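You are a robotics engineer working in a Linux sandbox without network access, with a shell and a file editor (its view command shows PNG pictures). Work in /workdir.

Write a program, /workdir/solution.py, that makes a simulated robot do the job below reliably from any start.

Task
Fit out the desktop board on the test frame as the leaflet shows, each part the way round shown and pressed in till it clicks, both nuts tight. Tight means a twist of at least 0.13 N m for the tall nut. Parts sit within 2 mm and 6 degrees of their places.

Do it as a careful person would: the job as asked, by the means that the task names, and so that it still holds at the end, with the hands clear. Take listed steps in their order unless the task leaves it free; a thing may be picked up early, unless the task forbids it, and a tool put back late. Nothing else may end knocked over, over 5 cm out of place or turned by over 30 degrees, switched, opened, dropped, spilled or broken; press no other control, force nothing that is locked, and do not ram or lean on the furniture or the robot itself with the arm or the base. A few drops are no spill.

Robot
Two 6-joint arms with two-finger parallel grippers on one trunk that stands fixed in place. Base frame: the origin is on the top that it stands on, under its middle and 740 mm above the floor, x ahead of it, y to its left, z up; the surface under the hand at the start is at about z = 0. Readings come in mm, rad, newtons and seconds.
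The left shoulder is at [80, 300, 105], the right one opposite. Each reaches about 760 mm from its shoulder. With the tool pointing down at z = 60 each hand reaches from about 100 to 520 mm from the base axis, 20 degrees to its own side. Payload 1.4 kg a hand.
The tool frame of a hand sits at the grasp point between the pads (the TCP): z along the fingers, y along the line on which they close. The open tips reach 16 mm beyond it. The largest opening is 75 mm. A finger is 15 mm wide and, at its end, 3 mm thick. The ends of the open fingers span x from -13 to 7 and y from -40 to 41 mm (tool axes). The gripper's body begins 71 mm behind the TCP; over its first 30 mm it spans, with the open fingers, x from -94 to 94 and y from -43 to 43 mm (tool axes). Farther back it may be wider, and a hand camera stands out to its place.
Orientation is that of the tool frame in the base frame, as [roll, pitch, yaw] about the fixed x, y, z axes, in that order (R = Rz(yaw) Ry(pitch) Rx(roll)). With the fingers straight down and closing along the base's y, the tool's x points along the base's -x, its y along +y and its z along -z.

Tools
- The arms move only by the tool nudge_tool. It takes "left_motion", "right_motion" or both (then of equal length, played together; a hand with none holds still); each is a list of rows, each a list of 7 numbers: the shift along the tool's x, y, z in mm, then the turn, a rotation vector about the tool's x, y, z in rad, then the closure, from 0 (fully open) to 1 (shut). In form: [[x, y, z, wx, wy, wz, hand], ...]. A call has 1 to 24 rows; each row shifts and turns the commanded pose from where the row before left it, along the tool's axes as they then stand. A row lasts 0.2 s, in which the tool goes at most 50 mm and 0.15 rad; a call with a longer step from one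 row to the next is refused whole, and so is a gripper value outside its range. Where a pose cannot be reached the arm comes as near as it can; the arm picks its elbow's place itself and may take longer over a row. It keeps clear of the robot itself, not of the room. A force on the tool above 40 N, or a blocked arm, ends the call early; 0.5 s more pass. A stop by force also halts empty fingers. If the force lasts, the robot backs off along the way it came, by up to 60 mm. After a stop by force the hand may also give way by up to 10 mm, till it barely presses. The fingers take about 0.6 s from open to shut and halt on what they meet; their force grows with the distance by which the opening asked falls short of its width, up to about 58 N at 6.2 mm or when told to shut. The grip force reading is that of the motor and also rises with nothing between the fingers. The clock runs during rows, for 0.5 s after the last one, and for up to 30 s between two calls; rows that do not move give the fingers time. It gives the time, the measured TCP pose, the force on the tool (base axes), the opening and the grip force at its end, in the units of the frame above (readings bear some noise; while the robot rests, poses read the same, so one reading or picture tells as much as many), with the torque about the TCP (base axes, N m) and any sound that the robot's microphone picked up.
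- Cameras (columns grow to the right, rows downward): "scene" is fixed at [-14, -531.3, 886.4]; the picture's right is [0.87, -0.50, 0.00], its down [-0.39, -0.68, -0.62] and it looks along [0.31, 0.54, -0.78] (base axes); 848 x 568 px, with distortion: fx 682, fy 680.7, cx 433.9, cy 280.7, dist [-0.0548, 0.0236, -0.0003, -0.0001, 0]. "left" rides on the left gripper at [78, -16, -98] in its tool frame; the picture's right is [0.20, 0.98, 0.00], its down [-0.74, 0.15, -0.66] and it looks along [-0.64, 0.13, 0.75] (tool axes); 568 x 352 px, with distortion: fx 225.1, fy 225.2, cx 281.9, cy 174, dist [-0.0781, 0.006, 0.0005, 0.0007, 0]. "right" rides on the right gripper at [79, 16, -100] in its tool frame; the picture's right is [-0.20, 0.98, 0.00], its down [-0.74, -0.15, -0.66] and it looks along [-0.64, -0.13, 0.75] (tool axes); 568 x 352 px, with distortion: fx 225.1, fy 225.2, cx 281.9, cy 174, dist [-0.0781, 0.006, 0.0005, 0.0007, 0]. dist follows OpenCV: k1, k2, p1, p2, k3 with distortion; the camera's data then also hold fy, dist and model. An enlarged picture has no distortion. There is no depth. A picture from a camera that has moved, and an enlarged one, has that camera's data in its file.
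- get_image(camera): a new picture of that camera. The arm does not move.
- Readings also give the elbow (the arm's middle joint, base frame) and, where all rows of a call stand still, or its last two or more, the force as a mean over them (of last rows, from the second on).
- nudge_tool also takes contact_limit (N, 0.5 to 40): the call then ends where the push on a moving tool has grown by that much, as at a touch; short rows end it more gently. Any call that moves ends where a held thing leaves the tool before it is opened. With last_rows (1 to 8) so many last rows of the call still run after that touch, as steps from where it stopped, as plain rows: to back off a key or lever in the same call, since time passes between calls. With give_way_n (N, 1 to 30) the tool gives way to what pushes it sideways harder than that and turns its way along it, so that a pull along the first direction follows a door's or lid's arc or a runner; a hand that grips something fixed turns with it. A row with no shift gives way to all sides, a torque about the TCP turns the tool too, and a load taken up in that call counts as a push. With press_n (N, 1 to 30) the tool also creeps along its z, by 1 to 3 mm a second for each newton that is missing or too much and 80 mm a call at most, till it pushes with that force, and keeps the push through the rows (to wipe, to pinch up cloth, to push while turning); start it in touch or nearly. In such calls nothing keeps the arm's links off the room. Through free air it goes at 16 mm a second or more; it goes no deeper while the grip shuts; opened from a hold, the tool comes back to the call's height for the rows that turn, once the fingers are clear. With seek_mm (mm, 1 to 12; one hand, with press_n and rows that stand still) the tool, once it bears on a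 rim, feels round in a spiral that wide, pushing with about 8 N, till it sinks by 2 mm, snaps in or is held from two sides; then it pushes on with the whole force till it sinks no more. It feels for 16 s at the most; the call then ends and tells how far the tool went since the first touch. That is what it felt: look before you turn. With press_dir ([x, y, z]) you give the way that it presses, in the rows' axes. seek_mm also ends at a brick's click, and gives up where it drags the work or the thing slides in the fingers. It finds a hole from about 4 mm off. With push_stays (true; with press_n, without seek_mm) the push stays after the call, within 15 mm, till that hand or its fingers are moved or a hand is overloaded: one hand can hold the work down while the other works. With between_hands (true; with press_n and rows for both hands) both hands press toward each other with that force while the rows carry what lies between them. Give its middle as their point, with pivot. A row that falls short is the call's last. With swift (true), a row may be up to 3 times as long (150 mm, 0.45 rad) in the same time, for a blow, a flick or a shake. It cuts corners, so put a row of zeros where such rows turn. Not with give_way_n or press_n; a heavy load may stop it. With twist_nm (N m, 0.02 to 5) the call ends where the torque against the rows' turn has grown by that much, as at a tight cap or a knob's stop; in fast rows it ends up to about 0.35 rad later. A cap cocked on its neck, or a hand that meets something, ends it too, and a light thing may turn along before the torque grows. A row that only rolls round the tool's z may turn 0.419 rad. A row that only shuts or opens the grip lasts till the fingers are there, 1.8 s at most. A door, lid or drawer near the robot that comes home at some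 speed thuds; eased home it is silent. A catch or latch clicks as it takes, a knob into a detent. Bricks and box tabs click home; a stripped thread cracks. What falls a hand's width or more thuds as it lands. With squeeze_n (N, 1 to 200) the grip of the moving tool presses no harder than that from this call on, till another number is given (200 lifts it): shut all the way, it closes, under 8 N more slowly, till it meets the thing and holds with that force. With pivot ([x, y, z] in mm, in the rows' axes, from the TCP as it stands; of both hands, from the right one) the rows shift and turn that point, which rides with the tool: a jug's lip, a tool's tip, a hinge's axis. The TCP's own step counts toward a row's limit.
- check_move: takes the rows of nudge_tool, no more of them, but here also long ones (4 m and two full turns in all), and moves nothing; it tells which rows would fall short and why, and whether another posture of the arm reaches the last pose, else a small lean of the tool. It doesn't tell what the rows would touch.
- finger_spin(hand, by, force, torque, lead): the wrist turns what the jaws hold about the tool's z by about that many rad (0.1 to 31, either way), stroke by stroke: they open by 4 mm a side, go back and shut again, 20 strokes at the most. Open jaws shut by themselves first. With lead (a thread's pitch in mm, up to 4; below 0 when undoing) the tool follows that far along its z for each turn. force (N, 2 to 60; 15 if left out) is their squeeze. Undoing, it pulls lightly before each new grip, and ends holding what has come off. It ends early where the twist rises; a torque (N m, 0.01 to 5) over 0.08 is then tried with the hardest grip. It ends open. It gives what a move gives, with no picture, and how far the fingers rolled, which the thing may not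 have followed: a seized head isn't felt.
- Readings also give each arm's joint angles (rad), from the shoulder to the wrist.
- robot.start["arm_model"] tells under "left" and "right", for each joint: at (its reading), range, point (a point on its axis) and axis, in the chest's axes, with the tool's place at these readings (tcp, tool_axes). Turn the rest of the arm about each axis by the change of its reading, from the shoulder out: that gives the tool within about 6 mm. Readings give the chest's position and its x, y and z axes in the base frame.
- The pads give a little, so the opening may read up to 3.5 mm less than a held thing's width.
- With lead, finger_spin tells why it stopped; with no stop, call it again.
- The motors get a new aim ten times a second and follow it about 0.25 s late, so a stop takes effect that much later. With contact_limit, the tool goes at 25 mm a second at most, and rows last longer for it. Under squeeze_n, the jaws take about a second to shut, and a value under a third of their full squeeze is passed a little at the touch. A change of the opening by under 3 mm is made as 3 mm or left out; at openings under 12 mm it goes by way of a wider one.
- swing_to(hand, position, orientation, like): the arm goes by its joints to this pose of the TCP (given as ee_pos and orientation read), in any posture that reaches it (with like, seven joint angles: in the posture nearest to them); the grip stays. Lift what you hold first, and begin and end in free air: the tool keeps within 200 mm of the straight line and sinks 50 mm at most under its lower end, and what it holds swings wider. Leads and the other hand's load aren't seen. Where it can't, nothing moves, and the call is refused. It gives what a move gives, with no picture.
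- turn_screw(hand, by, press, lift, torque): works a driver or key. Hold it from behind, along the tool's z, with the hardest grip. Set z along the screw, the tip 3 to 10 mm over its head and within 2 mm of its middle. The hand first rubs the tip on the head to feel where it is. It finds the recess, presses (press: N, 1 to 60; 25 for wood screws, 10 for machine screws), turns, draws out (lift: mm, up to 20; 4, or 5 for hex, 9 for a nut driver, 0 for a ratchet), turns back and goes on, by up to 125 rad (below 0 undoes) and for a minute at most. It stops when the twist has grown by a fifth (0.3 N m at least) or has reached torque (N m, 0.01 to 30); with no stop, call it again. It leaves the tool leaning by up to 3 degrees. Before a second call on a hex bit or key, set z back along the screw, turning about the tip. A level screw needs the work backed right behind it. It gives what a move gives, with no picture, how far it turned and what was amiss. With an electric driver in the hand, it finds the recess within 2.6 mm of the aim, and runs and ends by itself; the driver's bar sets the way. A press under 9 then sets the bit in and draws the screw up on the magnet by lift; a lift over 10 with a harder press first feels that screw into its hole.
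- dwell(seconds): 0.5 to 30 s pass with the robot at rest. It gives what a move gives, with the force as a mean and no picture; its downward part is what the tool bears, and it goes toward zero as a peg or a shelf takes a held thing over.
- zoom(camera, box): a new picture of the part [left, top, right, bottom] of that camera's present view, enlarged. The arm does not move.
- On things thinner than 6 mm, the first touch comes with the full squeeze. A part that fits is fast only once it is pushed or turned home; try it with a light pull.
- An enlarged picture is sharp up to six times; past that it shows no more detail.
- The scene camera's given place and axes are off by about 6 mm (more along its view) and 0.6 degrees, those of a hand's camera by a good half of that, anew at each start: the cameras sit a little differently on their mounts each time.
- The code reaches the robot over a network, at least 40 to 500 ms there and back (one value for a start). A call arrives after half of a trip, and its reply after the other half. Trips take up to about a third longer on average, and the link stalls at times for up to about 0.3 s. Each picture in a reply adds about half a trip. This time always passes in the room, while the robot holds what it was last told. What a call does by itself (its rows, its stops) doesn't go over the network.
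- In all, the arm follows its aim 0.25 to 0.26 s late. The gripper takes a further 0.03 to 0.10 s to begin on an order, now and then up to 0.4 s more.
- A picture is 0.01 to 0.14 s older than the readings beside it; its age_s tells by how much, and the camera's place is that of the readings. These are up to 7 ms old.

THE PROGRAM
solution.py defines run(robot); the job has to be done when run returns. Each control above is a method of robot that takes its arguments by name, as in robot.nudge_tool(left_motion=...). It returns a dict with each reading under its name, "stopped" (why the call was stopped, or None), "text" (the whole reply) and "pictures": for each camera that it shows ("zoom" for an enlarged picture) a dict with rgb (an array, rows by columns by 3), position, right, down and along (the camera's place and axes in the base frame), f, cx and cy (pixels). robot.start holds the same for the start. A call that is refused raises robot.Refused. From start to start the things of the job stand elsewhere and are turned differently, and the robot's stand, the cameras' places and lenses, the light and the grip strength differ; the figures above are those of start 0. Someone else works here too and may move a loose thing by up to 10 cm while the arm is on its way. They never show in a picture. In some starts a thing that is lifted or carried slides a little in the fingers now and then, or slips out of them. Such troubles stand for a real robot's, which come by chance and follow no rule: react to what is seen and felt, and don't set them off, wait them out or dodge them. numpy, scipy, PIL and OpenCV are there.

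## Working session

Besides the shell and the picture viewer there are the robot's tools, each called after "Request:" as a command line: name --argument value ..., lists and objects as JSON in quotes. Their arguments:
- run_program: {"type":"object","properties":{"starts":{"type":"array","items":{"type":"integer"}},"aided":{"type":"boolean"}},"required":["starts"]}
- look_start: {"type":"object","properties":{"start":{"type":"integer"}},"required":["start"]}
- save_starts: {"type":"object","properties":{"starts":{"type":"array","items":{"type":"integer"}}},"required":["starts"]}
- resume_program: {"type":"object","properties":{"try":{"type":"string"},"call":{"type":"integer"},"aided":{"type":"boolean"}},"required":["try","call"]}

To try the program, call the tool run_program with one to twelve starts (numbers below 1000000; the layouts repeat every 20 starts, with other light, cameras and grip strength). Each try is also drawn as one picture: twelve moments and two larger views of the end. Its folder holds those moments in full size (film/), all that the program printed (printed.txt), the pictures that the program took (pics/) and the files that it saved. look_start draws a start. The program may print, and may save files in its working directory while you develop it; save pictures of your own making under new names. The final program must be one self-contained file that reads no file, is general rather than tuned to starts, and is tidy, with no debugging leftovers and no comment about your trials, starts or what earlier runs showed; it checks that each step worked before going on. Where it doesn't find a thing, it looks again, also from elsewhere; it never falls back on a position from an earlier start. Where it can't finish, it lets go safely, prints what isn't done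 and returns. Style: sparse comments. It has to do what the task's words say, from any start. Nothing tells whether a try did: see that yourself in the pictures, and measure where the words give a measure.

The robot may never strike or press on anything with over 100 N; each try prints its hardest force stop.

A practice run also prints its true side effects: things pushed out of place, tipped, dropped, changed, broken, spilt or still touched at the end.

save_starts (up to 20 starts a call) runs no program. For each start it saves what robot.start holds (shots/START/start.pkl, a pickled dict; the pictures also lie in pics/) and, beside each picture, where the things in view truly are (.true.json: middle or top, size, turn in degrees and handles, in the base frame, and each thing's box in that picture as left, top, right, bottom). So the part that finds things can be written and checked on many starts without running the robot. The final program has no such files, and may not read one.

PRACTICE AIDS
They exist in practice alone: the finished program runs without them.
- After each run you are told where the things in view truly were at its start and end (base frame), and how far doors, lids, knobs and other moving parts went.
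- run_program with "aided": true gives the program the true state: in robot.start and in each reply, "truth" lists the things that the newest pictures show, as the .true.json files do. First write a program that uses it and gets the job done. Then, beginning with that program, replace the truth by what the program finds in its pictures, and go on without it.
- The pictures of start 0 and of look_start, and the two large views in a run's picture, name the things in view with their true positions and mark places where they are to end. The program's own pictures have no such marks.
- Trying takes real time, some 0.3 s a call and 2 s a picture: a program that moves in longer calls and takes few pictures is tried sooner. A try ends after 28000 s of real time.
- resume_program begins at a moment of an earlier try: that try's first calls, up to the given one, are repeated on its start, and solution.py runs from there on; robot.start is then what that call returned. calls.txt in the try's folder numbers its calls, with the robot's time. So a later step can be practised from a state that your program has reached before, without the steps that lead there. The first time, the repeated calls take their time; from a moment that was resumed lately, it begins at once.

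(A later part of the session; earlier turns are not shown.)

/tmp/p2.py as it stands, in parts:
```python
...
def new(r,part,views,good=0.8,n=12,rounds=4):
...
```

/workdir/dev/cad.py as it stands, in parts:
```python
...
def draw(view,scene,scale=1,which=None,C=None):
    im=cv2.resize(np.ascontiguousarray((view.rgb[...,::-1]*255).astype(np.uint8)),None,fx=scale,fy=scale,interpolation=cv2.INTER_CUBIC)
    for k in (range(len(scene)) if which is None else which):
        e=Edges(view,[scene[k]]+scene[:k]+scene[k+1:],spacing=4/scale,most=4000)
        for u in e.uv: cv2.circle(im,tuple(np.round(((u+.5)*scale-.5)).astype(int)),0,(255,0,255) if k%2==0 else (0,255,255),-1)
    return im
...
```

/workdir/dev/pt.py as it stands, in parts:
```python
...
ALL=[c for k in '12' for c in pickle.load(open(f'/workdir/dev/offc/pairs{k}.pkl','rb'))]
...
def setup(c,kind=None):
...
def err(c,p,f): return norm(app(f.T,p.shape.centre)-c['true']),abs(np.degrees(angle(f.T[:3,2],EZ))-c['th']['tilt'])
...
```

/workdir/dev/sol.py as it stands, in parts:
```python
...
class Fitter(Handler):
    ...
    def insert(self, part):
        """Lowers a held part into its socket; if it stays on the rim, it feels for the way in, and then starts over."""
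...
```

```bash
cd /workdir; cat src/c_parts.py src/b_models.py
```

```text
# ---------------------------------------------------------------- parts
# A part's frame has the axes that it has when fitted, and sits at the middle of its foot.

UP, DOWN, FACES, ENDS = np.eye(3), rx(PI), [rx(PI / 2), rx(-PI / 2)], [ry(PI / 2), ry(-PI / 2)]
LEVEL = rz(np.arange(12) * PI / 12)[..., 0]


class Grip:
    """A way to hold a part: the tool's pose G in its frame, a point midway between the pads, and their distance.

    A grip that fits is good for setting the part in. At an opening under empty, the fingers hold nothing.
    """

    def __init__(self, G, point, width, cost, fits, empty, plain=None):
        self.G, self.point, self.width, self.cost, self.fits, self.empty = G, point, width, cost, fits, empty
        self.plain = plain or self

    def moved(self, G):
        return Grip(G, self.point, self.width, self.cost, self.fits, self.empty, self.plain)


def pinches(point, axes, width, reaches=(8, 4.5), cost=0.0, fits=False, least=None):
    """Grips from all round a closing axis, whose fingertips reach so far beyond the point."""
    grips = []
    for y, k, reach, flip in itertools.product(np.reshape(axes, (-1, 3)), range(24), reaches, (1, -1)):
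        z = rmat(y * k * PI / 12) @ (EY if y[2] else -EZ)
        G = pose(np.c_[np.cross(flip * y, z), flip * y, z], point) @ shift(1, 0, reach - TIP)
        grips.append(Grip(G, point, width, cost + 0.08 * (reaches[0] - reach), fits, 0.7 * (least or width) - 2))
    return grips


def sparing(solids, grips):
    """The grips in which the fingers can shut all the way without meeting the solids."""
    P, swept = Shape(solids).cloud(2), hand_model(1, 0, slack=12.0)
    return [grip for grip in grips if swept.distance(app(inv(grip.G), P), 2) > 1.2]


class Part:
    """A thing to fit, at one of its seats; its foot meets the socket entry mm above the seat.

    It looks alike when turned about z by one of its turns. Rests are the ways it may lie, tumbles further ways after
    a fall, and holders where it may stand.
    It is pushed in with up to first_push N as it is carried, and then in its holds or, without any, on its top.
    """
    name, solids, grips, seats, rests, tumbles, holders, holds = "", [], [], [], [UP], [], [], []
    turns, entry, lean, drop, rolls, first_push = 1, 0.0, 0.7, 0.0, [0], 36
    shiny, snaps, barrel = False, True, False

    def __init__(self):
        self.shape, self.twins = Shape(self.solids, self.shiny), pose(rz(np.arange(self.turns) * 2 * PI / self.turns))
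        self.T = self.spread = self.seat = self.holder = self.grip = None
        self.sole = self.shape.V[self.shape.V[:, 2] < 0.1] * (self.turns < 8)
        self.guesses, self.rejected, self.clicks, self.pushes, self.source = [], [], 0, 0, None
        self.lost = self.planted = self.done = False

    def above(self, height):
        return self.seat @ shift(0, 0, height)

    @property
    def now(self):
        return self.T if self.holder is None else self.holder.tool @ inv(self.grip.G)

    def offset(self):
        """How far the foot is beside its seat and above it, and how much the part leans."""
        T = max((inv(self.seat) @ self.T @ twin for twin in self.twins), key=lambda T: T[0, 0])
        miss = app(T, self.sole) - self.sole
        return np.hypot(miss[:, 0], miss[:, 1]).max(), miss[:, 2].max(), angle(T[:3, 2], EZ)

    def askew(self):
        """Whether the part leans in its socket by more than it should."""
        miss = app(self.T, self.shape.centre) - app(self.seat, self.shape.centre)
        return norm(miss[:2]) > 1.4 or self.offset()[2] > 0.07

    def same(self, A, B):
        """Whether two poses of the part amount to one."""
        centre = shift(self.shape.centre)
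        return any(np.all(gap(A @ centre, B @ twin @ centre) < np.array([8, 0.5])) for twin in self.twins)

    def pinched(self, T, spread):
        """The pose near T in which the pads lie flat on the held part, and its spread: it can only slide between them."""
        G = inv(T) @ self.holder.tool
        y = G[:3, 1]
        flat = unit(y * ([1, 1, 0] if self.barrel else abs(y) == abs(y).max()))
        G, across = turned(G, swing(y, flat), app(G, 8 * EZ)), np.outer(flat, flat)
        G = shift(across @ (self.grip.point - G[:3, 3])) @ G
        free = block_diag(UP - across, across + np.outer(EZ, EZ) * self.barrel)
        return self.holder.tool @ inv(G), widen(free @ spread, 0.06, 0.0012)

    def snug(self):
        """The pose that the part has at its height if it is in its socket, and its spread: its foot cannot move aside."""
        pivot = np.eye(6)
        pivot[:3, 3:] = np.cross(np.eye(3), -self.shape.centre)
        return self.above((self.T - self.seat)[2, 3]), pivot * [0.25, 0.25, 2.5, 0.015, 0.015, 0.004]

    def entered(self):
        aside, above, lean = self.offset()
        depth = self.entry - above
        return aside < (3 if depth > 3 else 1.7) and depth > min(2, self.entry / 3) and lean < 0.14

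    def outline(self, T=None):
        return app(self.now if T is None else T, self.shape.cloud(self.shape.radius / 2))


class Processor(Part):
    name, seats, holders, entry, tumbles = "processor", [(CPU_X, CPU_Y, 4)], [(-95, 175, -13.5)], 2.6, [DOWN]
    solids = (prism([(-18.75, -18.75), (18.75, -18.75), (18.75, 18.75), (-12.75, 18.75), (-18.75, 12.75)], 0, 1.4, GREEN)
              + prism([(-12.75, 18.75), (-18.75, 12.75), (-18.75, 7.75), (-7.75, 18.75)], 1.4, 1.45, ORANGE)
              + prism(rounded(1, -1, 28.1, 28.1, 3), 1.4, 3.95, STEEL, round_=True))
    grips, drop, snaps, first_push = [], 2.0, False, 0
    for reach, cost in (1.6, 0), (0.7, 0.6), (0.2, 1.6):
        grips += pinches((0, 0, 0.6), [EX, EY], 37.5, (reach,), cost, True, 28)


class Cooler(Part):
    name, seats, turns, entry, snaps, first_push = "cooler", [(CPU_X, CPU_Y, 8.2)], 2, 11, False, 14
    tumbles = [DOWN, ry(PI / 2), rx(1.0)]
    solids = box(0, 0, 54, 54, 0, 30, STEEL, top=GREY) + box(0, 0, 16, 94, 0.15, 3.05, STEEL)
    for y in -40, 40:
        solids += rod(0, y, 5.1, 3.05, 3.1, DARK, 12)
    for u, v in CORNERS:
        solids += box(22.6 * u, 26.2 * v, 8.6, 1.5, 30, 34, DARK) + box(26.2 * u, 22.6 * v, 1.5, 8.6, 30, 34, DARK)
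    grips = pinches((0, 0, 23), EX, 54, (7,), fits=True) + pinches((0, 0, 23), EY, 54, (7,), 0.3, True)


class Nut(Part):
    name, seats, turns, entry, lean = "nut", [(CPU_X, y, 11.2) for y in STUD_Y], 24, 8.7, 0.2
    shiny, snaps, barrel = True, False, True
    rests, holders, first_push = [ry(1.5), ry(1.25), ry(1.8), UP, DOWN], [(-95, y, MAT_Z) for y in (250, 305)], 0
    solids = rod(0, 0, 11, 0, 32, STEEL) + rod(0, 0, 17.8, 32, 43.9, STEEL) + rod(0, 0, 4.7, -0.05, 43.95, DARK, 12)
    grips = pinches((0, 0, 38), LEVEL, 17.8, (7, 4.5), fits=True)
    for z in 22, 13, 5:
        grips += pinches((0, 0, z), LEVEL, 11, (8, 4.5, 3), (22 - z) / 30)


class Fan(Part):
    name, seats, turns, entry, first_push, tumbles = "fan", [(CPU_X, CPU_Y, 38.2)], 4, 3.8, 22, [DOWN, rx(PI / 2)]
    solids = (prism(rounded(0, 0, 50, 50, 3), 0, 15, BLACK, top=(.2, .2, .2), round_=True)
              + rod(0, 0, 46.8, 15, 15.03, BLACK, 28) + rod(0, 0, 19.1, 15, 15.06, RED))
    grips = pinches((0, 0, 9.5), [EX, EY], 50, (5.5, 3), fits=True)


class Memory(Part):
    name, seats, entry, first_push = "memory stick", [(-46, -24, 1.5), (-71, -24, 1.5)], 15.6, 14
    rests, tumbles, holders = ENDS, [DOWN], [(x, 250, MAT_Z) for x in (15, -35)]
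    holds = [pinches((0, y, 24), EX, 6.6, (7,)) for y in (-53, 53)]
    solids = (box(0, 0, 1.3, 133, 0, 31, GREEN) + box(0, 0, 6.6, 126, 7.3, 32, RED)
              + box(0, 37, 5.5, 38.2, 32, 32.05, WHITE) + box(0, 37, 6.7, 38.2, 13.2, 27.1, WHITE))
    grips = pinches((0, 0, 24), EX, 6.6, (8, 5), fits=True) + pinches((0, 0, 16), EZ, 32, (4,), 1.0)
    for y in -35, 35:
        grips += pinches((0, y, 24), EX, 6.6, (8,), 0.4) + pinches((0, y, 16), EZ, 32, (4, 2.5), 1.2)


class Power(Part):
    name, seats, rests, holders, entry = "power module", [(30, -90, 2)], [UP] + FACES, [(60, -315, MAT_Z)], 9
    solids = (prism([(-25.5, -4.2), (25.5, -4.2), (25.5, 4.2), (-21.8, 4.2), (-25.5, 0.5)], 0, 9.25, WHITE)
              + box(0, 0, 52, 11.2, 9.25, 15, WHITE) + block(-23, 23, -5.35, -1.2, 15, 37.9, BLACK)
              + prism(rounded(0, 2.6, 40.4, 5.3, 2.2), 15, 35.9, ORANGE, round_=True))
    grips = (pinches((0, 0, 28), EY, 10.6, (8,), fits=True) + pinches((0, -3, 28), EX, 46, (6, 2.5), 0.5, True)
             + pinches((0, 0, 9), EX, 52, (7, 4, 2.5), 0.2))
    for x in -15, 15:
        grips += pinches((x, 0, 9), EY, 11, (6,), 0.4) + pinches((x, -2.5, 19), EZ, 38, (6, 2.5), 0.8)
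    holds = [[grip for grip in grips if grip.fits]]


class Boot(Part):
    name, seats, rests, holders, turns, entry = "boot stick", [(68, -38, 3)], ENDS[:1], [(-70, -315, MAT_Z)], 2, 9.5
    tumbles, waist, cap = FACES[:1], rounded(0, 0, 9, 18, 2.9), rounded(0, 0, 6.6, 15.6, 1.7)
    solids = (box(0, 0, 4.55, 12, 0, 9.9, STEEL) + taper(cap, waist, 9.9, 11.1, YELLOW)
              + taper(waist, waist, 11.1, 46.75, YELLOW) + taper(waist, cap, 46.75, 48, YELLOW))
    grips = (pinches((0, 0, 39), EX, 9, (8,), fits=True) + pinches((0, 0, 39), EY, 18, (8, 3.5), 0.3, True)
             + pinches((0, 0, 18), EX, 9, cost=0.3) + pinches((0, 0, 18), EY, 18, (8, 3.5), 0.3))
    holds = [[grip for grip in grips if grip.fits]]


class Beeper(Part):
    name, seats, holders, turns, entry = "beeper", [(68, 25, 2)], [(-70, -245, MAT_Z)], 2, 7
    rests = [ry(lean) @ rz(roll) for lean in (1.35, 1.57, 1.9) for roll in (0, 0.8, 1.6, 2.4)] + [UP, DOWN]
    rolls, barrel = np.arange(4) * PI / 4, True
    solids = box(0, 0, 4, 9.9, 0, 11.6, BLACK) + rod(0, 0, 12, 11.6, 22.5, BLACK) + rod(0, 0, 2.5, 22.5, 22.55, WHITE, 12)
    grips = pinches((0, 0, 17.5), LEVEL, 12, (4.5,), fits=True) + pinches((0, 0, 17.5), LEVEL, 12, (3,), 0.2)
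    for z, cost in (4.3, 0.2), (2.5, 0.3), (0.7, 0.6):
        grips += sparing(solids[1:], pinches((0, 0, z), LEVEL, 10.8, (4, 2.5), cost, least=4))


class Graphics(Part):
    name, seats, rests, holders, entry = "graphics card", [(8, 66, 2.5)], FACES, [(20, -180, MAT_Z)], 7.1
    solids = (block(-42, 28.6, -0.8, 0.8, 0, 5.4, GOLD) + block(31.4, 42, -0.8, 0.8, 0, 5.4, GOLD)
              + box(0, 0, 84, 1.6, 5.4, 7.8, GREEN) + block(-72.2, 68, -0.8, 0.8, 7.8, 60, GREEN)
              + block(-44.4, 27.7, -10.7, -0.8, 14, 56.7, BLACK) + block(56, 68, -9.2, -0.8, 19.7, 45.8, BLUE)
              + block(68, 69.3, -15.3, 1.2, 7.9, 67.7, STEEL))
    grips = pinches((0, -5.25, 49), EY, 12.1, (8,), fits=True) + pinches((-8, -5.25, 21), EY, 12.1, (8,), 0.3)
    for x in -28, -8, 15:
        grips += pinches((x, 0, 30), EZ, 60, (6, 3), 0.6) + pinches((x, -7, 35.3), EZ, 42.7, (4.5,), 0.3)
    for x in -58, 42:
        grips += pinches((x, 0, 50), EY, 1.6, (8,), 1.0)
    grips += pinches((-57, 0, 33.9), EZ, 52.2, (6, 3), 1.8)
    holds = [pinches((x, -5.25, 49), EY, 12.1, (8,)) for x in (-28, 20)]


class Tester(Part):
    name, seats, rests, holders, entry = "test card", [(38, 92, 2.7)], FACES, [(60, -250, MAT_Z)], 7.2
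    solids = (block(-12, 2.75, -0.8, 0.8, 0, 5.2, GOLD) + block(5.3, 12, -0.8, 0.8, 0, 5.2, GOLD)
              + box(0, 0, 24, 1.6, 5.2, 7.75, RED) + slab(rounded(-2, 31.6, 56, 47.7, 2), -0.8, 0.8, RED, round_=True)
              + block(-16, 12, -7.1, -0.8, 33.7, 52.5, BLACK) + block(-12, 8, -2, -0.8, 12.3, 28.2, BLACK))
    grips = (pinches((0, -3.25, 45), EY, 7.9, (8,), fits=True) + pinches((-2, -0.6, 20), EY, 2.8, (7,), 0.4)
             + pinches((-4, 0, 27.7), EZ, 55.5, (5, 2.5), 1.0))
    for z in 18, 32:
        grips += pinches((-2, 0, z), EX, 56, (5, 2.5), 0.6)
    holds = [[grip for grip in grips if grip.fits]]


KINDS = Processor, Cooler, Nut, Nut, Fan, Memory, Memory, Power, Boot, Beeper, Graphics, Tester


# ---------------------------------------------------------------- models
# The world frame sits on the middle of the board's top, with the robot's axes. Millimetres throughout.

TABLE_Z, MAT_Z = -29.5, -21.5
BLUE, GREEN, MAT, PINK = (.27, .43, .66), (.33, .58, .36), (.45, .64, .51), (.9, .68, .72)
RED, ORANGE, YELLOW, GOLD = (.85, .28, .24), (.9, .6, .2), (.95, .75, .2), (.85, .75, .42)
WHITE, CREAM, STEEL, GREY = (.9, .88, .85), (.88, .85, .72), (.75, .73, .7), (.62, .62, .63)
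SLATE, BROWN, DARK, BLACK = (.47, .46, .45), (.4, .3, .22), (.27, .27, .28), (.14, .14, .14)
CORNERS = list(itertools.product((-1, 1), repeat=2))
CPU_X, CPU_Y, STUD_Y = 8, -18, (-58, 22)
MAT_X, MAT_SIZE = -10, (280, 760)


def board_model():
    solids = prism(rounded(0, 0, 170, 202, 3), -1.6, 0, BLUE, round_=True)
    solids += prism(rounded(0, 0, 200, 236, 7.5), -18.2, -10.7, GREY, round_=True)
    solids += box(CPU_X, CPU_Y, 43.8, 43.8, 0, 4, DARK) + box(CPU_X, CPU_Y, 31, 31, 4, 4.05, GOLD)
    for u, v in CORNERS:
        solids += wall(0, CPU_X + u * 10.1, CPU_X + u * 21.9, CPU_Y + v * 19, CPU_Y + v * 21.9, 4, 6.6, 1.2, DARK)
        solids += wall(1, CPU_Y + v * 10.1, CPU_Y + v * 21.9, CPU_X + u * 19, CPU_X + u * 21.9, 4, 6.6, 1.2, DARK)
        solids += rod(80 * u, 96 * v, 5.3, 0, 0.6, STEEL, 12)
    solids += prism([(-22, 12), (-12.8, 12), (-22, 2.8)], 0, 0.05, ORANGE) + box(30, -80.5, 10, 3, 0, 0.05, ORANGE)
    for y in STUD_Y:
        solids += rod(CPU_X, y, 7, 0, 7.5, STEEL, 12, faint=True) + rod(CPU_X, y, 4, 7.5, 18.7, STEEL, 12)
        solids += taper(ring(CPU_X, y, 4, 12), ring(CPU_X, y, 2.2, 12), 18.7, 19.9, STEEL)
    for x in -46, -71:
        solids += box(x, -24, 1.8, 133.4, 0, 1, DARK, faint=True)
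        for s in -1, 1:
            solids += wall(1, -90.7, 42.7, x + s * 0.9, x + s * 3.5, 0, 7.45, 1.2, WHITE)
            solids += wall(0, x - 3.45, x + 3.45, s * 66.7 - 24, s * 72.85 - 24, 0, 17.1, 2.7, CREAM)
    for *size, height, colour in ((8, 66, 89.4, 7.2, 85, 1.95, 9.6, ORANGE), (38, 92, 29.5, 7.2, 24.5, 1.95, 9.6, WHITE),
                                  (68, 25, 8.55, 14.5, 4.6, 10.5, 9.1, CREAM), (30, -90, 56, 14, 51.3, 9.4, 11.05, WHITE),
                                  (68, -38, 8.6, 16, 5.3, 12.7, 12.5, (.5, .55, .6))):
        solids += pocket(*size, 0, height, 1.2, colour) + box(*size[:2], *size[4:], 0, 2, DARK, faint=True)
    solids += box(-52, 84, 22, 22, 0, 4.45, WHITE)
    for y in range(-44, 7, 10):
        solids += box(44, y, 7.6, 7.6, 0, 5.5, SLATE)
    for x, y in (52, 44), (42, 44), (72, -6), (56, -68), (46, -68):
        solids += rod(x, y, 6.5, 0, 7.55, (.5, .58, .7), 12, top=WHITE)
    for x, y in (53.2, 16.9), (28.6, 41.6), (-69.8, 86.3), (70.7, 79.1):
        solids += box(x, y, 7.1, 7.1, 0, 0.8, DARK)
    return solids


def bench_model():
    """The mat with the test frame's foot and the holders."""
    solids = prism(rounded(MAT_X, 0, *MAT_SIZE, 8), TABLE_Z, MAT_Z, BROWN, top=MAT, round_=True)
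    solids += box(0, 0, 208, 246, MAT_Z, -17.5, DARK, faint=True)
    for u, v in CORNERS:
        solids += box(91 * u, 123 * v, 33, 8, MAT_Z, -12, DARK, faint=True)
    for *size, top in ((15, 250, 19.4, 145.6, 8.2, 133.9, -8.4), (-35, 250, 19.4, 145.6, 8.2, 133.9, -8.4),
                       (60, -315, 63.5, 21.5, 51.4, 9.3, -13), (-70, -315, 17.3, 24.7, 5.3, 12.5, -12.5),
                       (-70, -245, 16.6, 22.5, 4.6, 10.6, -14.5)):
        solids += pocket(*size, MAT_Z, top, 0.5, PINK)
    for *size, top in ((20, -180, 96, 14, -14.5), (10, -187, 50, 7.5, -8.3), (60, -250, 37, 14, -14.5),
                       (-95, 175, 24, 24, -13.5)):
        solids += box(*size, MAT_Z, top, PINK, faint=True)
    for y in 250, 305:
        solids += rod(-95, y, 3.3, MAT_Z, -9.5, STEEL, 12)
    return solids + box(-137.2, 317, 14.1, 82, MAT_Z, MAT_Z + 0.05, CREAM, faint=True)


def room_model():
    """The table, and the space behind the mat where the leaflet stands."""
    return (block(-600, 600, -900, 900, TABLE_Z - 200, TABLE_Z, SLATE, faint=True),
            slab([(150, TABLE_Z), (600, TABLE_Z), (600, 250), (240, 250)], -900, 900, WHITE, faint=True))


def stand_model():
    """The robot's own fixed parts, in its base frame."""
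    solids = rod(15, 0, 150, 0, 90, GREY, 8, faint=True) + rod(15, 0, 80, 90, 900, GREY, 8, faint=True)
    for y in -300, 300:
        solids += box(60, y, 76, 205, 0, 22, DARK, faint=True) + rod(60, y, 100, 22, 135, DARK, 8, faint=True)
    return solids


FINGER = ((16, 6, -4.6, 0, 2.6), (8, 6.5, -12.2, 0, 3.9), (-2, 6.5, -20.8, 0.1, 5.55), (-14, 6.5, -31.9, 0.95, 8.15),
          (-28, 6.5, -44.1, 1.7, 14.15), (-42, 6.5, -62.7, 2.85, 19.9), (-52, 6.5, -95, 3, 25), (-67, 6.5, -95, 3, 25))
TIP = FINGER[0][0]


def finger_model(side, opening, sweep=0.0):
    cuts = [[(x, side * (opening / 2 + y), z)
             for x, y in ((front, inner), (back, inner), (back, outer + sweep), (front, outer + sweep))]
            for z, front, back, inner, outer in FINGER]
    return sum((loft(a, b, BLACK, faint=b[0][2] < -42) for a, b in zip(cuts, cuts[1:])), [])


def body_model(side):
    y = 16 * side
    return (block(-95, 14, -47, 47, -86, -59, BLACK, faint=True) + rod(-44, 0, 62, -145, -86, BLACK, 8, faint=True)
            + block(-97, -73, -22, 22, -112, -86, BLACK, faint=True)
            + block(-15, 75, min(y, 0) - 6, max(y, 0) + 6, -122, -108, BLACK, faint=True)
            + block(73, 105, y - 16, y + 16, -127, -91, BLACK, faint=True))


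@lru_cache(maxsize=256)
def hand_model(side, opening, own=False, slack=0.0):
    """A gripper in its tool frame, with the room it takes to open by slack; for its own camera, without the camera."""
    return Shape(finger_model(-1, opening, slack / 2) + finger_model(1, opening, slack / 2)
                 + body_model(side)[:1 if own else None])


def finger_cloud():
    finger = Shape(finger_model(1, 0))
    return np.vstack([P[(P[:, 2] > z0) & (P[:, 2] <= z1)] for P, z0, z1 in (
        (finger.cloud(2.5), 4, 99), (finger.cloud(5), -25, 4), (finger.cloud(11), -99, -25))])


BOARD, BENCH, STAND = Shape(board_model()), Shape(bench_model()), Shape(stand_model())
TABLE, BACKDROP = map(Shape, room_model())
FIXTURES, HOLDERS = Shape(BOARD.solids + BENCH.solids), Shape(BENCH.solids[1:])
FINGER_CLOUD, BODY_CLOUD = finger_cloud(), {side: Shape(body_model(side)).cloud(14) for side in (-1, 1)}
HERE = np.eye(4)


def hand_cloud(side, opening):
    finger = FINGER_CLOUD + opening / 2 * EY
    return np.vstack([finger, finger * [1, -1, 1], BODY_CLOUD[side]])


def ground(x, y):
    on_mat = (abs(x - MAT_X) < MAT_SIZE[0] / 2) & (abs(y) < MAT_SIZE[1] / 2)
    return np.select([(abs(x) < 87) & (abs(y) < 103), (abs(x) < 102) & (abs(y) < 120), on_mat], [2, -8, MAT_Z], TABLE_Z)
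```

```bash
cd /workdir; cat dev/pt.py; cat /tmp/p2.py; cat dev/off.py; cat dev/dbg.py; cat dev/pairs.py
```

```text
"""test bed for close-up fits"""
import sys,json; sys.path.insert(0,'/workdir/dev')
import off
from det import *
ALL=[c for k in '12' for c in pickle.load(open(f'/workdir/dev/offc/pairs{k}.pkl','rb'))]
_r={}
def setup(c,kind=None):
    if c['run'] not in _r: _r.clear(); _r[c['run']]=off.job(c['run'])
    r=_r[c['run']]; k=c['k']
    upto=k if k is not None else (3 if c['run'][-3:]=='110' else 10)
    for i,(p,T) in enumerate(zip(r.things,c['Ts'])):
        p.T=p.seat if i<upto else T; p.lost=False
    if k is None:
        for p in r.things[upto:]: p.lost=p.name in('nut','graphics card')
        p=kind()
    else:
        p=r.things[k]; p.T=c['T']
        for o in r.things:
            if o is not p and o.T is not None and norm(o.T[:3,3]-p.T[:3,3])<14: o.lost=True
    a,b,arm,X=c['pair']; V=[r.view(n,getattr(r,arm),False,40) for n in (a,b)]
    return r,p,V,X
def old(r,part,views):
    fits=[try_pose(part.shape,part.T@pose(rz(roll)),views,r.around(part),blur,0.3) for roll in part.rolls for blur in (2.5,5)]
    if max(f.trust for f in fits)<SURE:
        tries=[(0*EX,PI),*itertools.product((6*EX,-6*EX,6*EY,-6*EY),(0.25,-0.25))]
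        fits+=[try_pose(part.shape,shift(m)@turned(part.T,rz(t),app(part.T,part.shape.centre)),views,r.around(part),2.5,0.3) for m,t in tries]
    return max(fits,key=lambda f:f.trust)
def err(c,p,f): return norm(app(f.T,p.shape.centre)-c['true']),abs(np.degrees(angle(f.T[:3,2],EZ))-c['th']['tilt'])
def level(p,X,yaw):
    R=rz(yaw)@p.rests[0]; T=pose(R,X-R@p.shape.centre); return T
if __name__=='__main__':
    res={}
    for c in ALL:
        if c['k'] is None: continue
        r,p,V,X=setup(c); t=time.time(); f=old(r,p,V); res.setdefault(p.name,[]).append((f.trust,*err(c,p,f),time.time()-t,c['run'][9:]))
    for k,v in res.items():
        v.sort(); print(k,len(v),f'{np.mean([x[3] for x in v]):.1f}s',' '.join(f'{x[0]:.2f}'+(f'({x[4]} d{x[1]:.0f} a{x[2]:.0f})' if x[0]<.68 or x[1]>5 or x[2]>8 else '') for x in v))
import sys; sys.path.insert(0,'/workdir/dev')
from pt import *
def new(r,part,views,good=0.8,n=12,rounds=4):
    fits=[try_pose(part.shape,part.T@pose(rz(roll)),views,r.around(part),blur,0.3) for roll in part.rolls for blur in (2.5,5)]
    centre=shift(part.shape.centre); best=max(fits,key=lambda f:f.trust)
    for k in range(rounds):
        if best.trust>good: break
        T=best.T if k%2 else part.T
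        for j in range(n):
            S=T@centre@step(r.chance.normal(0,np.repeat([3.5,5.5/part.shape.radius],3)))@inv(centre)
            if j==0: S=turned(S,rz(PI),app(S,part.shape.centre))
            best=max(best,try_pose(part.shape,S,views,r.around(part),2,0.3),key=lambda f:f.trust)
    return best
if __name__=='__main__':
  if sys.argv[1]=='t':
    out=[]
    for c in ALL:
        if c['k'] in(2,3):
            r,p,V,X=setup(c); t=time.time(); f=new(r,p,V); e=err(c,p,f); out.append((f.trust,*e,c['run'][9:],f.colours))
    print(' '.join(f'{x[0]:.2f}/{x[4]:.2f}'+(f'({x[3]} d{x[1]:.0f} a{x[2]:.0f})' if x[0]<.8 or x[1]>5 or x[2]>8 else '') for x in sorted(out)))
  else:
    out=[]
    for c in [c for c in ALL if c['k'] is None and c['run'][-3:]=='110']:
        r,p,V,X=setup(c,Nut); F=[try_pose(p.shape,level(p,X,y),V,r.around(p),2.5,0.3) for y in np.arange(10)*PI/5]
        p.T=max(F,key=lambda f:f.trust).T; f=new(r,p,V,rounds=2); out.append((f.trust,c['pair'][0],f.edges,f.colours,f.T,X))
    out.sort(key=lambda x:-x[0]); pickle.dump(out,open('/tmp/false.pkl','wb'))
    print(len(out),' '.join(f'{x[0]:.2f}({x[1]} c{x[3]:.2f})' for x in out[:22]))
"""Rebuilds the calibration of a self-contained try from its saved pictures. off.job(run) -> Off"""
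import sys,os,glob,json; sys.path.insert(0,'/workdir/dev')
from dbg import *
from PIL import Image
START=pickle.load(open('/workdir/shots/0/start.pkl','rb'))
class Dummy:
    start=START
class Off(Job):
    def __init__(self,run):
        super().__init__(Dummy); self.robot=None
        self.files={int(os.path.basename(f).split('_')[0]):f for f in glob.glob(f'/workdir/runs/{run}/pics/*.json')}; del self.files[0]
        self.n=0
        for a in self.arms: a.q=PARKED.copy(); a.lens={k:v for k,v in a.lens.items()}
    def picture(self,n):
        f=self.files[n]; p=json.load(open(f)); p['rgb']=np.array(Image.open(f[:-5]+'.png').convert('RGB')); return p
    def call(self,control,camera=None,**k):
        self.n=min(n for n in self.files if n>self.n); p=self.picture(self.n); arm=getattr(self,camera)
        assert ('zoom' in self.files[self.n])==(control=='zoom'),(self.n,control)
        arm.reading=camera_pose(p)@inv(arm.stated_mount); arm.q=inverse(arm.side,arm.reading)
        return {'pictures':{'zoom':p,camera:p}}
    def visit(self,*a,**k): pass
    def park(self,arm): arm.q=PARKED.copy()
    def jaws(self,arm,o,**k): arm.opening=o
    def shoot(self,arm,points,spare=8,stand=None): return self.snap(arm,[0,0,1,1],stand)
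    def view(self,n,arm=None,reg=True,opening=75):
        best=None
        for a in [arm] if arm else self.arms:
            a.other.q=PARKED.copy(); a.opening=opening
            q=inverse(a.side,camera_pose(self.picture(n))@inv(a.stated_mount))
            if not np.all((q>JOINT_LOW)&(q<JOINT_HIGH)): continue
            self.n=n-1; v=self.snap(a,[0,0,1,1] if 'zoom' in self.files[n] else None); v.n=n; v.reg=False
            if not reg: return v
            v.reg=self.register(a,v)
            if v.reg: return v
            best=best or v
        return best
def job(run):
    f=f'/workdir/dev/offc/{run}.pkl'
    if os.path.exists(f): r=pickle.load(open(f,'rb'))
    else:
        r=Off(run); r.views=r.calibrate(); r.last=r.n
        for v in r.views: v.rgb=v.rgb.astype(np.float16)
        os.makedirs('/workdir/dev/offc',exist_ok=True); pickle.dump(r,open(f,'wb'))
    for v in r.views: v.rgb=v.rgb.astype(np.float32)
    seats=[p.seat for p in r.things]; r.things=[K() for K in KINDS]
    for p,s in zip(r.things,seats): p.seat=s
    return r
if __name__=='__main__':
    import off
    for run in sys.argv[1:]:
        try: r=off.job(run); print(run,len(r.views),r.last,[len(a.sightings) for a in r.arms],flush=True)
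        except Exception as e: print(run,'ERR',repr(e))
import sys,time; sys.path.insert(0,'/workdir/dev')
import sol
from sol import *
from proxy import *
from mont import mont
np.set_printoptions(precision=2,suppress=True,linewidth=170)
def draw(view,scene,scale=1,which=None,text=None):
    im=cv2.resize(np.ascontiguousarray((np.clip(view.rgb[...,::-1],0,1)*255).astype(np.uint8)),None,fx=scale,fy=scale,interpolation=cv2.INTER_CUBIC)
    for k in (range(len(scene)) if which is None else which):
        e=Edges(view,[scene[k]]+scene[:k]+scene[k+1:],spacing=4/scale,most=4000)
        for u in e.uv: cv2.circle(im,tuple(np.round(((u+.5)*scale-.5)).astype(int)),0,(255,0,255) if k%2==0 else (0,255,255),-1)
    if text: cv2.putText(im,text,(3,im.shape[0]-6),0,.5,(0,0,0),3); cv2.putText(im,text,(3,im.shape[0]-6),0,.5,(0,255,255),1)
    return im
def tw(T): v=twist(T); return np.r_[v[:3],np.degrees(v[3:])]
def wrap(owner,name,after):
    f=getattr(owner,name)
    def g(*a,**k):
        t=time.process_time(); r=f(*a,**k); after(r,time.process_time()-t,*a,**k); return r
    setattr(owner,name,g)
def plot(panels,W=1300,H=170,out='/tmp/a.png'):
    """panels: list of list of (x,y,line)"""
    ims=[]; cols=[(200,60,0),(0,100,240),(0,160,0),(160,0,160)]
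    for P in panels:
        im=np.full((H,W,3),255,np.uint8); X=np.concatenate([p[0] for p in P]); Y=np.concatenate([p[1] for p in P])
        for (x,y,line),c in zip(P,cols):
            uv=np.int32(np.c_[50+(np.array(x)-X.min())/np.ptp(X)*(W-60),H-8-(np.array(y)-Y.min())/max(np.ptp(Y),1e-9)*(H-16)])
            if line: cv2.polylines(im,[uv],False,c,1,cv2.LINE_AA)
            for u in uv: cv2.circle(im,tuple(map(int,u)),2,c,-1)
        for v,y in((Y.max(),14),(Y.min(),H-4)): cv2.putText(im,f'{v:.2f}',(0,y),0,.4,(0,0,0))
        im[-1]=0; ims.append(im)
    cv2.imwrite(out,np.vstack(ims))
"""collects inspect close-up pairs (true places, false places) -> dev/offc/pairs.pkl"""
import sys,json; sys.path.insert(0,'/workdir/dev')
import off
from det import *
def ray(r,arm,n):
    p=json.load(open(r.files[n])); q=inverse(arm.side,camera_pose(p)@inv(arm.stated_mount))
    if not np.all(np.isfinite(q)) or 'zoom' not in r.files[n]: return None
    C=arm.tool_at(q)@arm.eye; return C[:3,3],unit(C[:3,:3]@[(284-p['cx'])/p['f'],(176-p['cy'])/p['f'],1]),p['f']
def pairs(r,lo,hi):
    ns=[n for n in sorted(r.files) if lo<n<hi]; k=0
    while k<len(ns)-1:
        a,b=ns[k:k+2]; k+=1
        if not 2<=b-a<=4: continue
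        for arm in r.arms:
            A,B=ray(r,arm,a),ray(r,arm,b)
            if not(A and B) or A[1]@B[1]>0.9 or min(A[2],B[2])<330: continue
            t=np.linalg.lstsq(np.c_[A[1],-B[1]],B[0]-A[0],rcond=None)[0]; P,Q=A[0]+t[0]*A[1],B[0]+t[1]*B[1]
            if norm(P-Q)<14 and 110<min(t) and max(t)<380 and -40<P[2]<40 and r.nearer_arm(P) is arm: yield a,b,arm.name,(P+Q)/2; k+=1; break
if __name__=='__main__':
  out=[]
  for run in sys.argv[2:]:
    r=off.job(run); n=int(run.split('start')[1])%20; TR=truth(n); r.spot(r.things,r.views,BENCH_AREA)
    Ts=[p.T for p in r.things]; PR=list(pairs(r,r.last,3400)); got=[]
    for k,p in enumerate(r.things):
        for m,x,th in TR:
            if KEY[p.name] not in m or k and type(r.things[k-1]) is type(p): continue
            same=[t for t in r.things if type(t) is type(p)]
            G=[T for t in same for T in [t.T]+t.guesses if norm(app(T,p.shape.centre)-x)<9]
            pr=next((q for q in PR if norm(q[3]-x)<16),None)
            if G and pr: out.append(dict(run=run,k=k,T=G[0],pair=pr,true=x,th=th,Ts=Ts)); got.append(p.name[:3])
    if run[-3:] in('110','108'):
        lo,hi=(415,1455) if run[-3:]=='110' else (1150,1900)
        out+=[dict(run=run,k=None,pair=q,Ts=Ts) for q in PR if lo<q[0]<hi and all(norm(q[3]-x)>30 for m,x,th in TR if 'nut' in m)]
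    print(run,len(got),len(out),flush=True)
  pickle.dump(out,open(f'/workdir/dev/offc/pairs{sys.argv[1]}.pkl','wb'))
```

```bash
cd /workdir; cat > /tmp/p3.py <<'E'
import sys; sys.path.insert(0,'/workdir/dev'); sys.path.insert(0,'/tmp')
from p2 import *
ims=[]
for c in ALL:
    if c['k'] in(2,3) and c['run'][9:] in ('117','110','83','105'):
        r,p,V,X=setup(c); f=new(r,p,V); e=err(c,p,f)
        print(c['run'],c['pair'][:3],round(f.trust,2),round(f.edges,2),round(f.colours,2),np.round(e,1),c['true'],c['th'])
        if f.trust<0.75:
            for v,C in zip(V,f.cameras):
                v.C=C; im=draw(v,[(p.shape,f.T)],1,text=f"{c['run'][9:]} {f.trust:.2f}"); ims.append(im)
rows=[np.hstack(ims[i:i+2]) for i in range(0,len(ims),2)]
cv2.imwrite('/tmp/a.png',np.vstack(rows))
E
python3 /tmp/p3.py
```

```text
031_start83 (210, 212, 'left') 0.89 0.89 0.65 [1.3 1.1] [-43.  401.  -22.5] {'name': 'tall nut', 'centre': [312.0, 501.0, 7.0], 'size': [17.0, 17.0, 44.0], 'yaw': -47.0, 'tilt': 85, 'foot_top_z': [-6.0, 20.0], 'box': [484, -5, 521, 56]}
031_start83 (433, 435, 'left') 0.67 0.67 0.61 [1.6 0.6] [-163.   144.   -22.5] {'name': 'tall nut', 'centre': [192.0, 244.0, 7.0], 'size': [17.0, 17.0, 44.0], 'yaw': 166.0, 'tilt': 85, 'foot_top_z': [-6.0, 20.0]}
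032_start105 (255, 258, 'left') 0.89 0.89 0.63 [2.1 0.5] [-53.  359.  -14.5] {'name': 'tall nut', 'centre': [302.0, 409.0, 15.0], 'size': [17.0, 17.0, 44.0], 'yaw': 76.0, 'tilt': 85, 'foot_top_z': [2.0, 28.0], 'box': [397, -15, 457, 47]}
032_start105 (440, 442, 'left') 0.67 0.67 0.63 [9.1 1.4] [-151.   173.   -16.5] {'name': 'tall nut', 'centre': [204.0, 223.0, 13.0], 'size': [17.0, 17.0, 44.0], 'yaw': 131.0, 'tilt': 102, 'foot_top_z': [0.0, 26.0]}
032_start110 (412, 414, 'left') 0.62 0.62 0.6 [5.3 0.8] [-168.   194.   -22.5] {'name': 'tall nut', 'centre': [187.0, 194.0, 7.0], 'size': [17.0, 17.0, 44.0], 'yaw': -30.0, 'tilt': 85, 'foot_top_z': [-6.0, 20.0]}
032_start110 (233, 235, 'left') 0.93 0.93 0.61 [2.7 0.1] [-143.    47.   -16.5] {'name': 'tall nut', 'centre': [212.0, 47.0, 13.0], 'size': [17.0, 17.0, 44.0], 'yaw': -101.0, 'tilt': 90, 'foot_top_z': [2.0, 24.0]}
032_start117 (543, 545, 'left') 0.52 0.55 0.48 [ 5.2 13. ] [-140.   304.   -14.5] {'name': 'tall nut', 'centre': [165.0, 254.0, 15.0], 'size': [17.0, 17.0, 44.0], 'yaw': -172.0, 'tilt': 85, 'foot_top_z': [2.0, 28.0]}
032_start117 (190, 192, 'left') 0.8 0.8 0.65 [3.2 1.7] [ 53.  370.  -14.5] {'name': 'tall nut', 'centre': [358.0, 320.0, 15.0], 'size': [17.0, 17.0, 44.0], 'yaw': 127.0, 'tilt': 82, 'foot_top_z': [3.0, 27.0], 'box': [292, 43, 347, 81]}
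```

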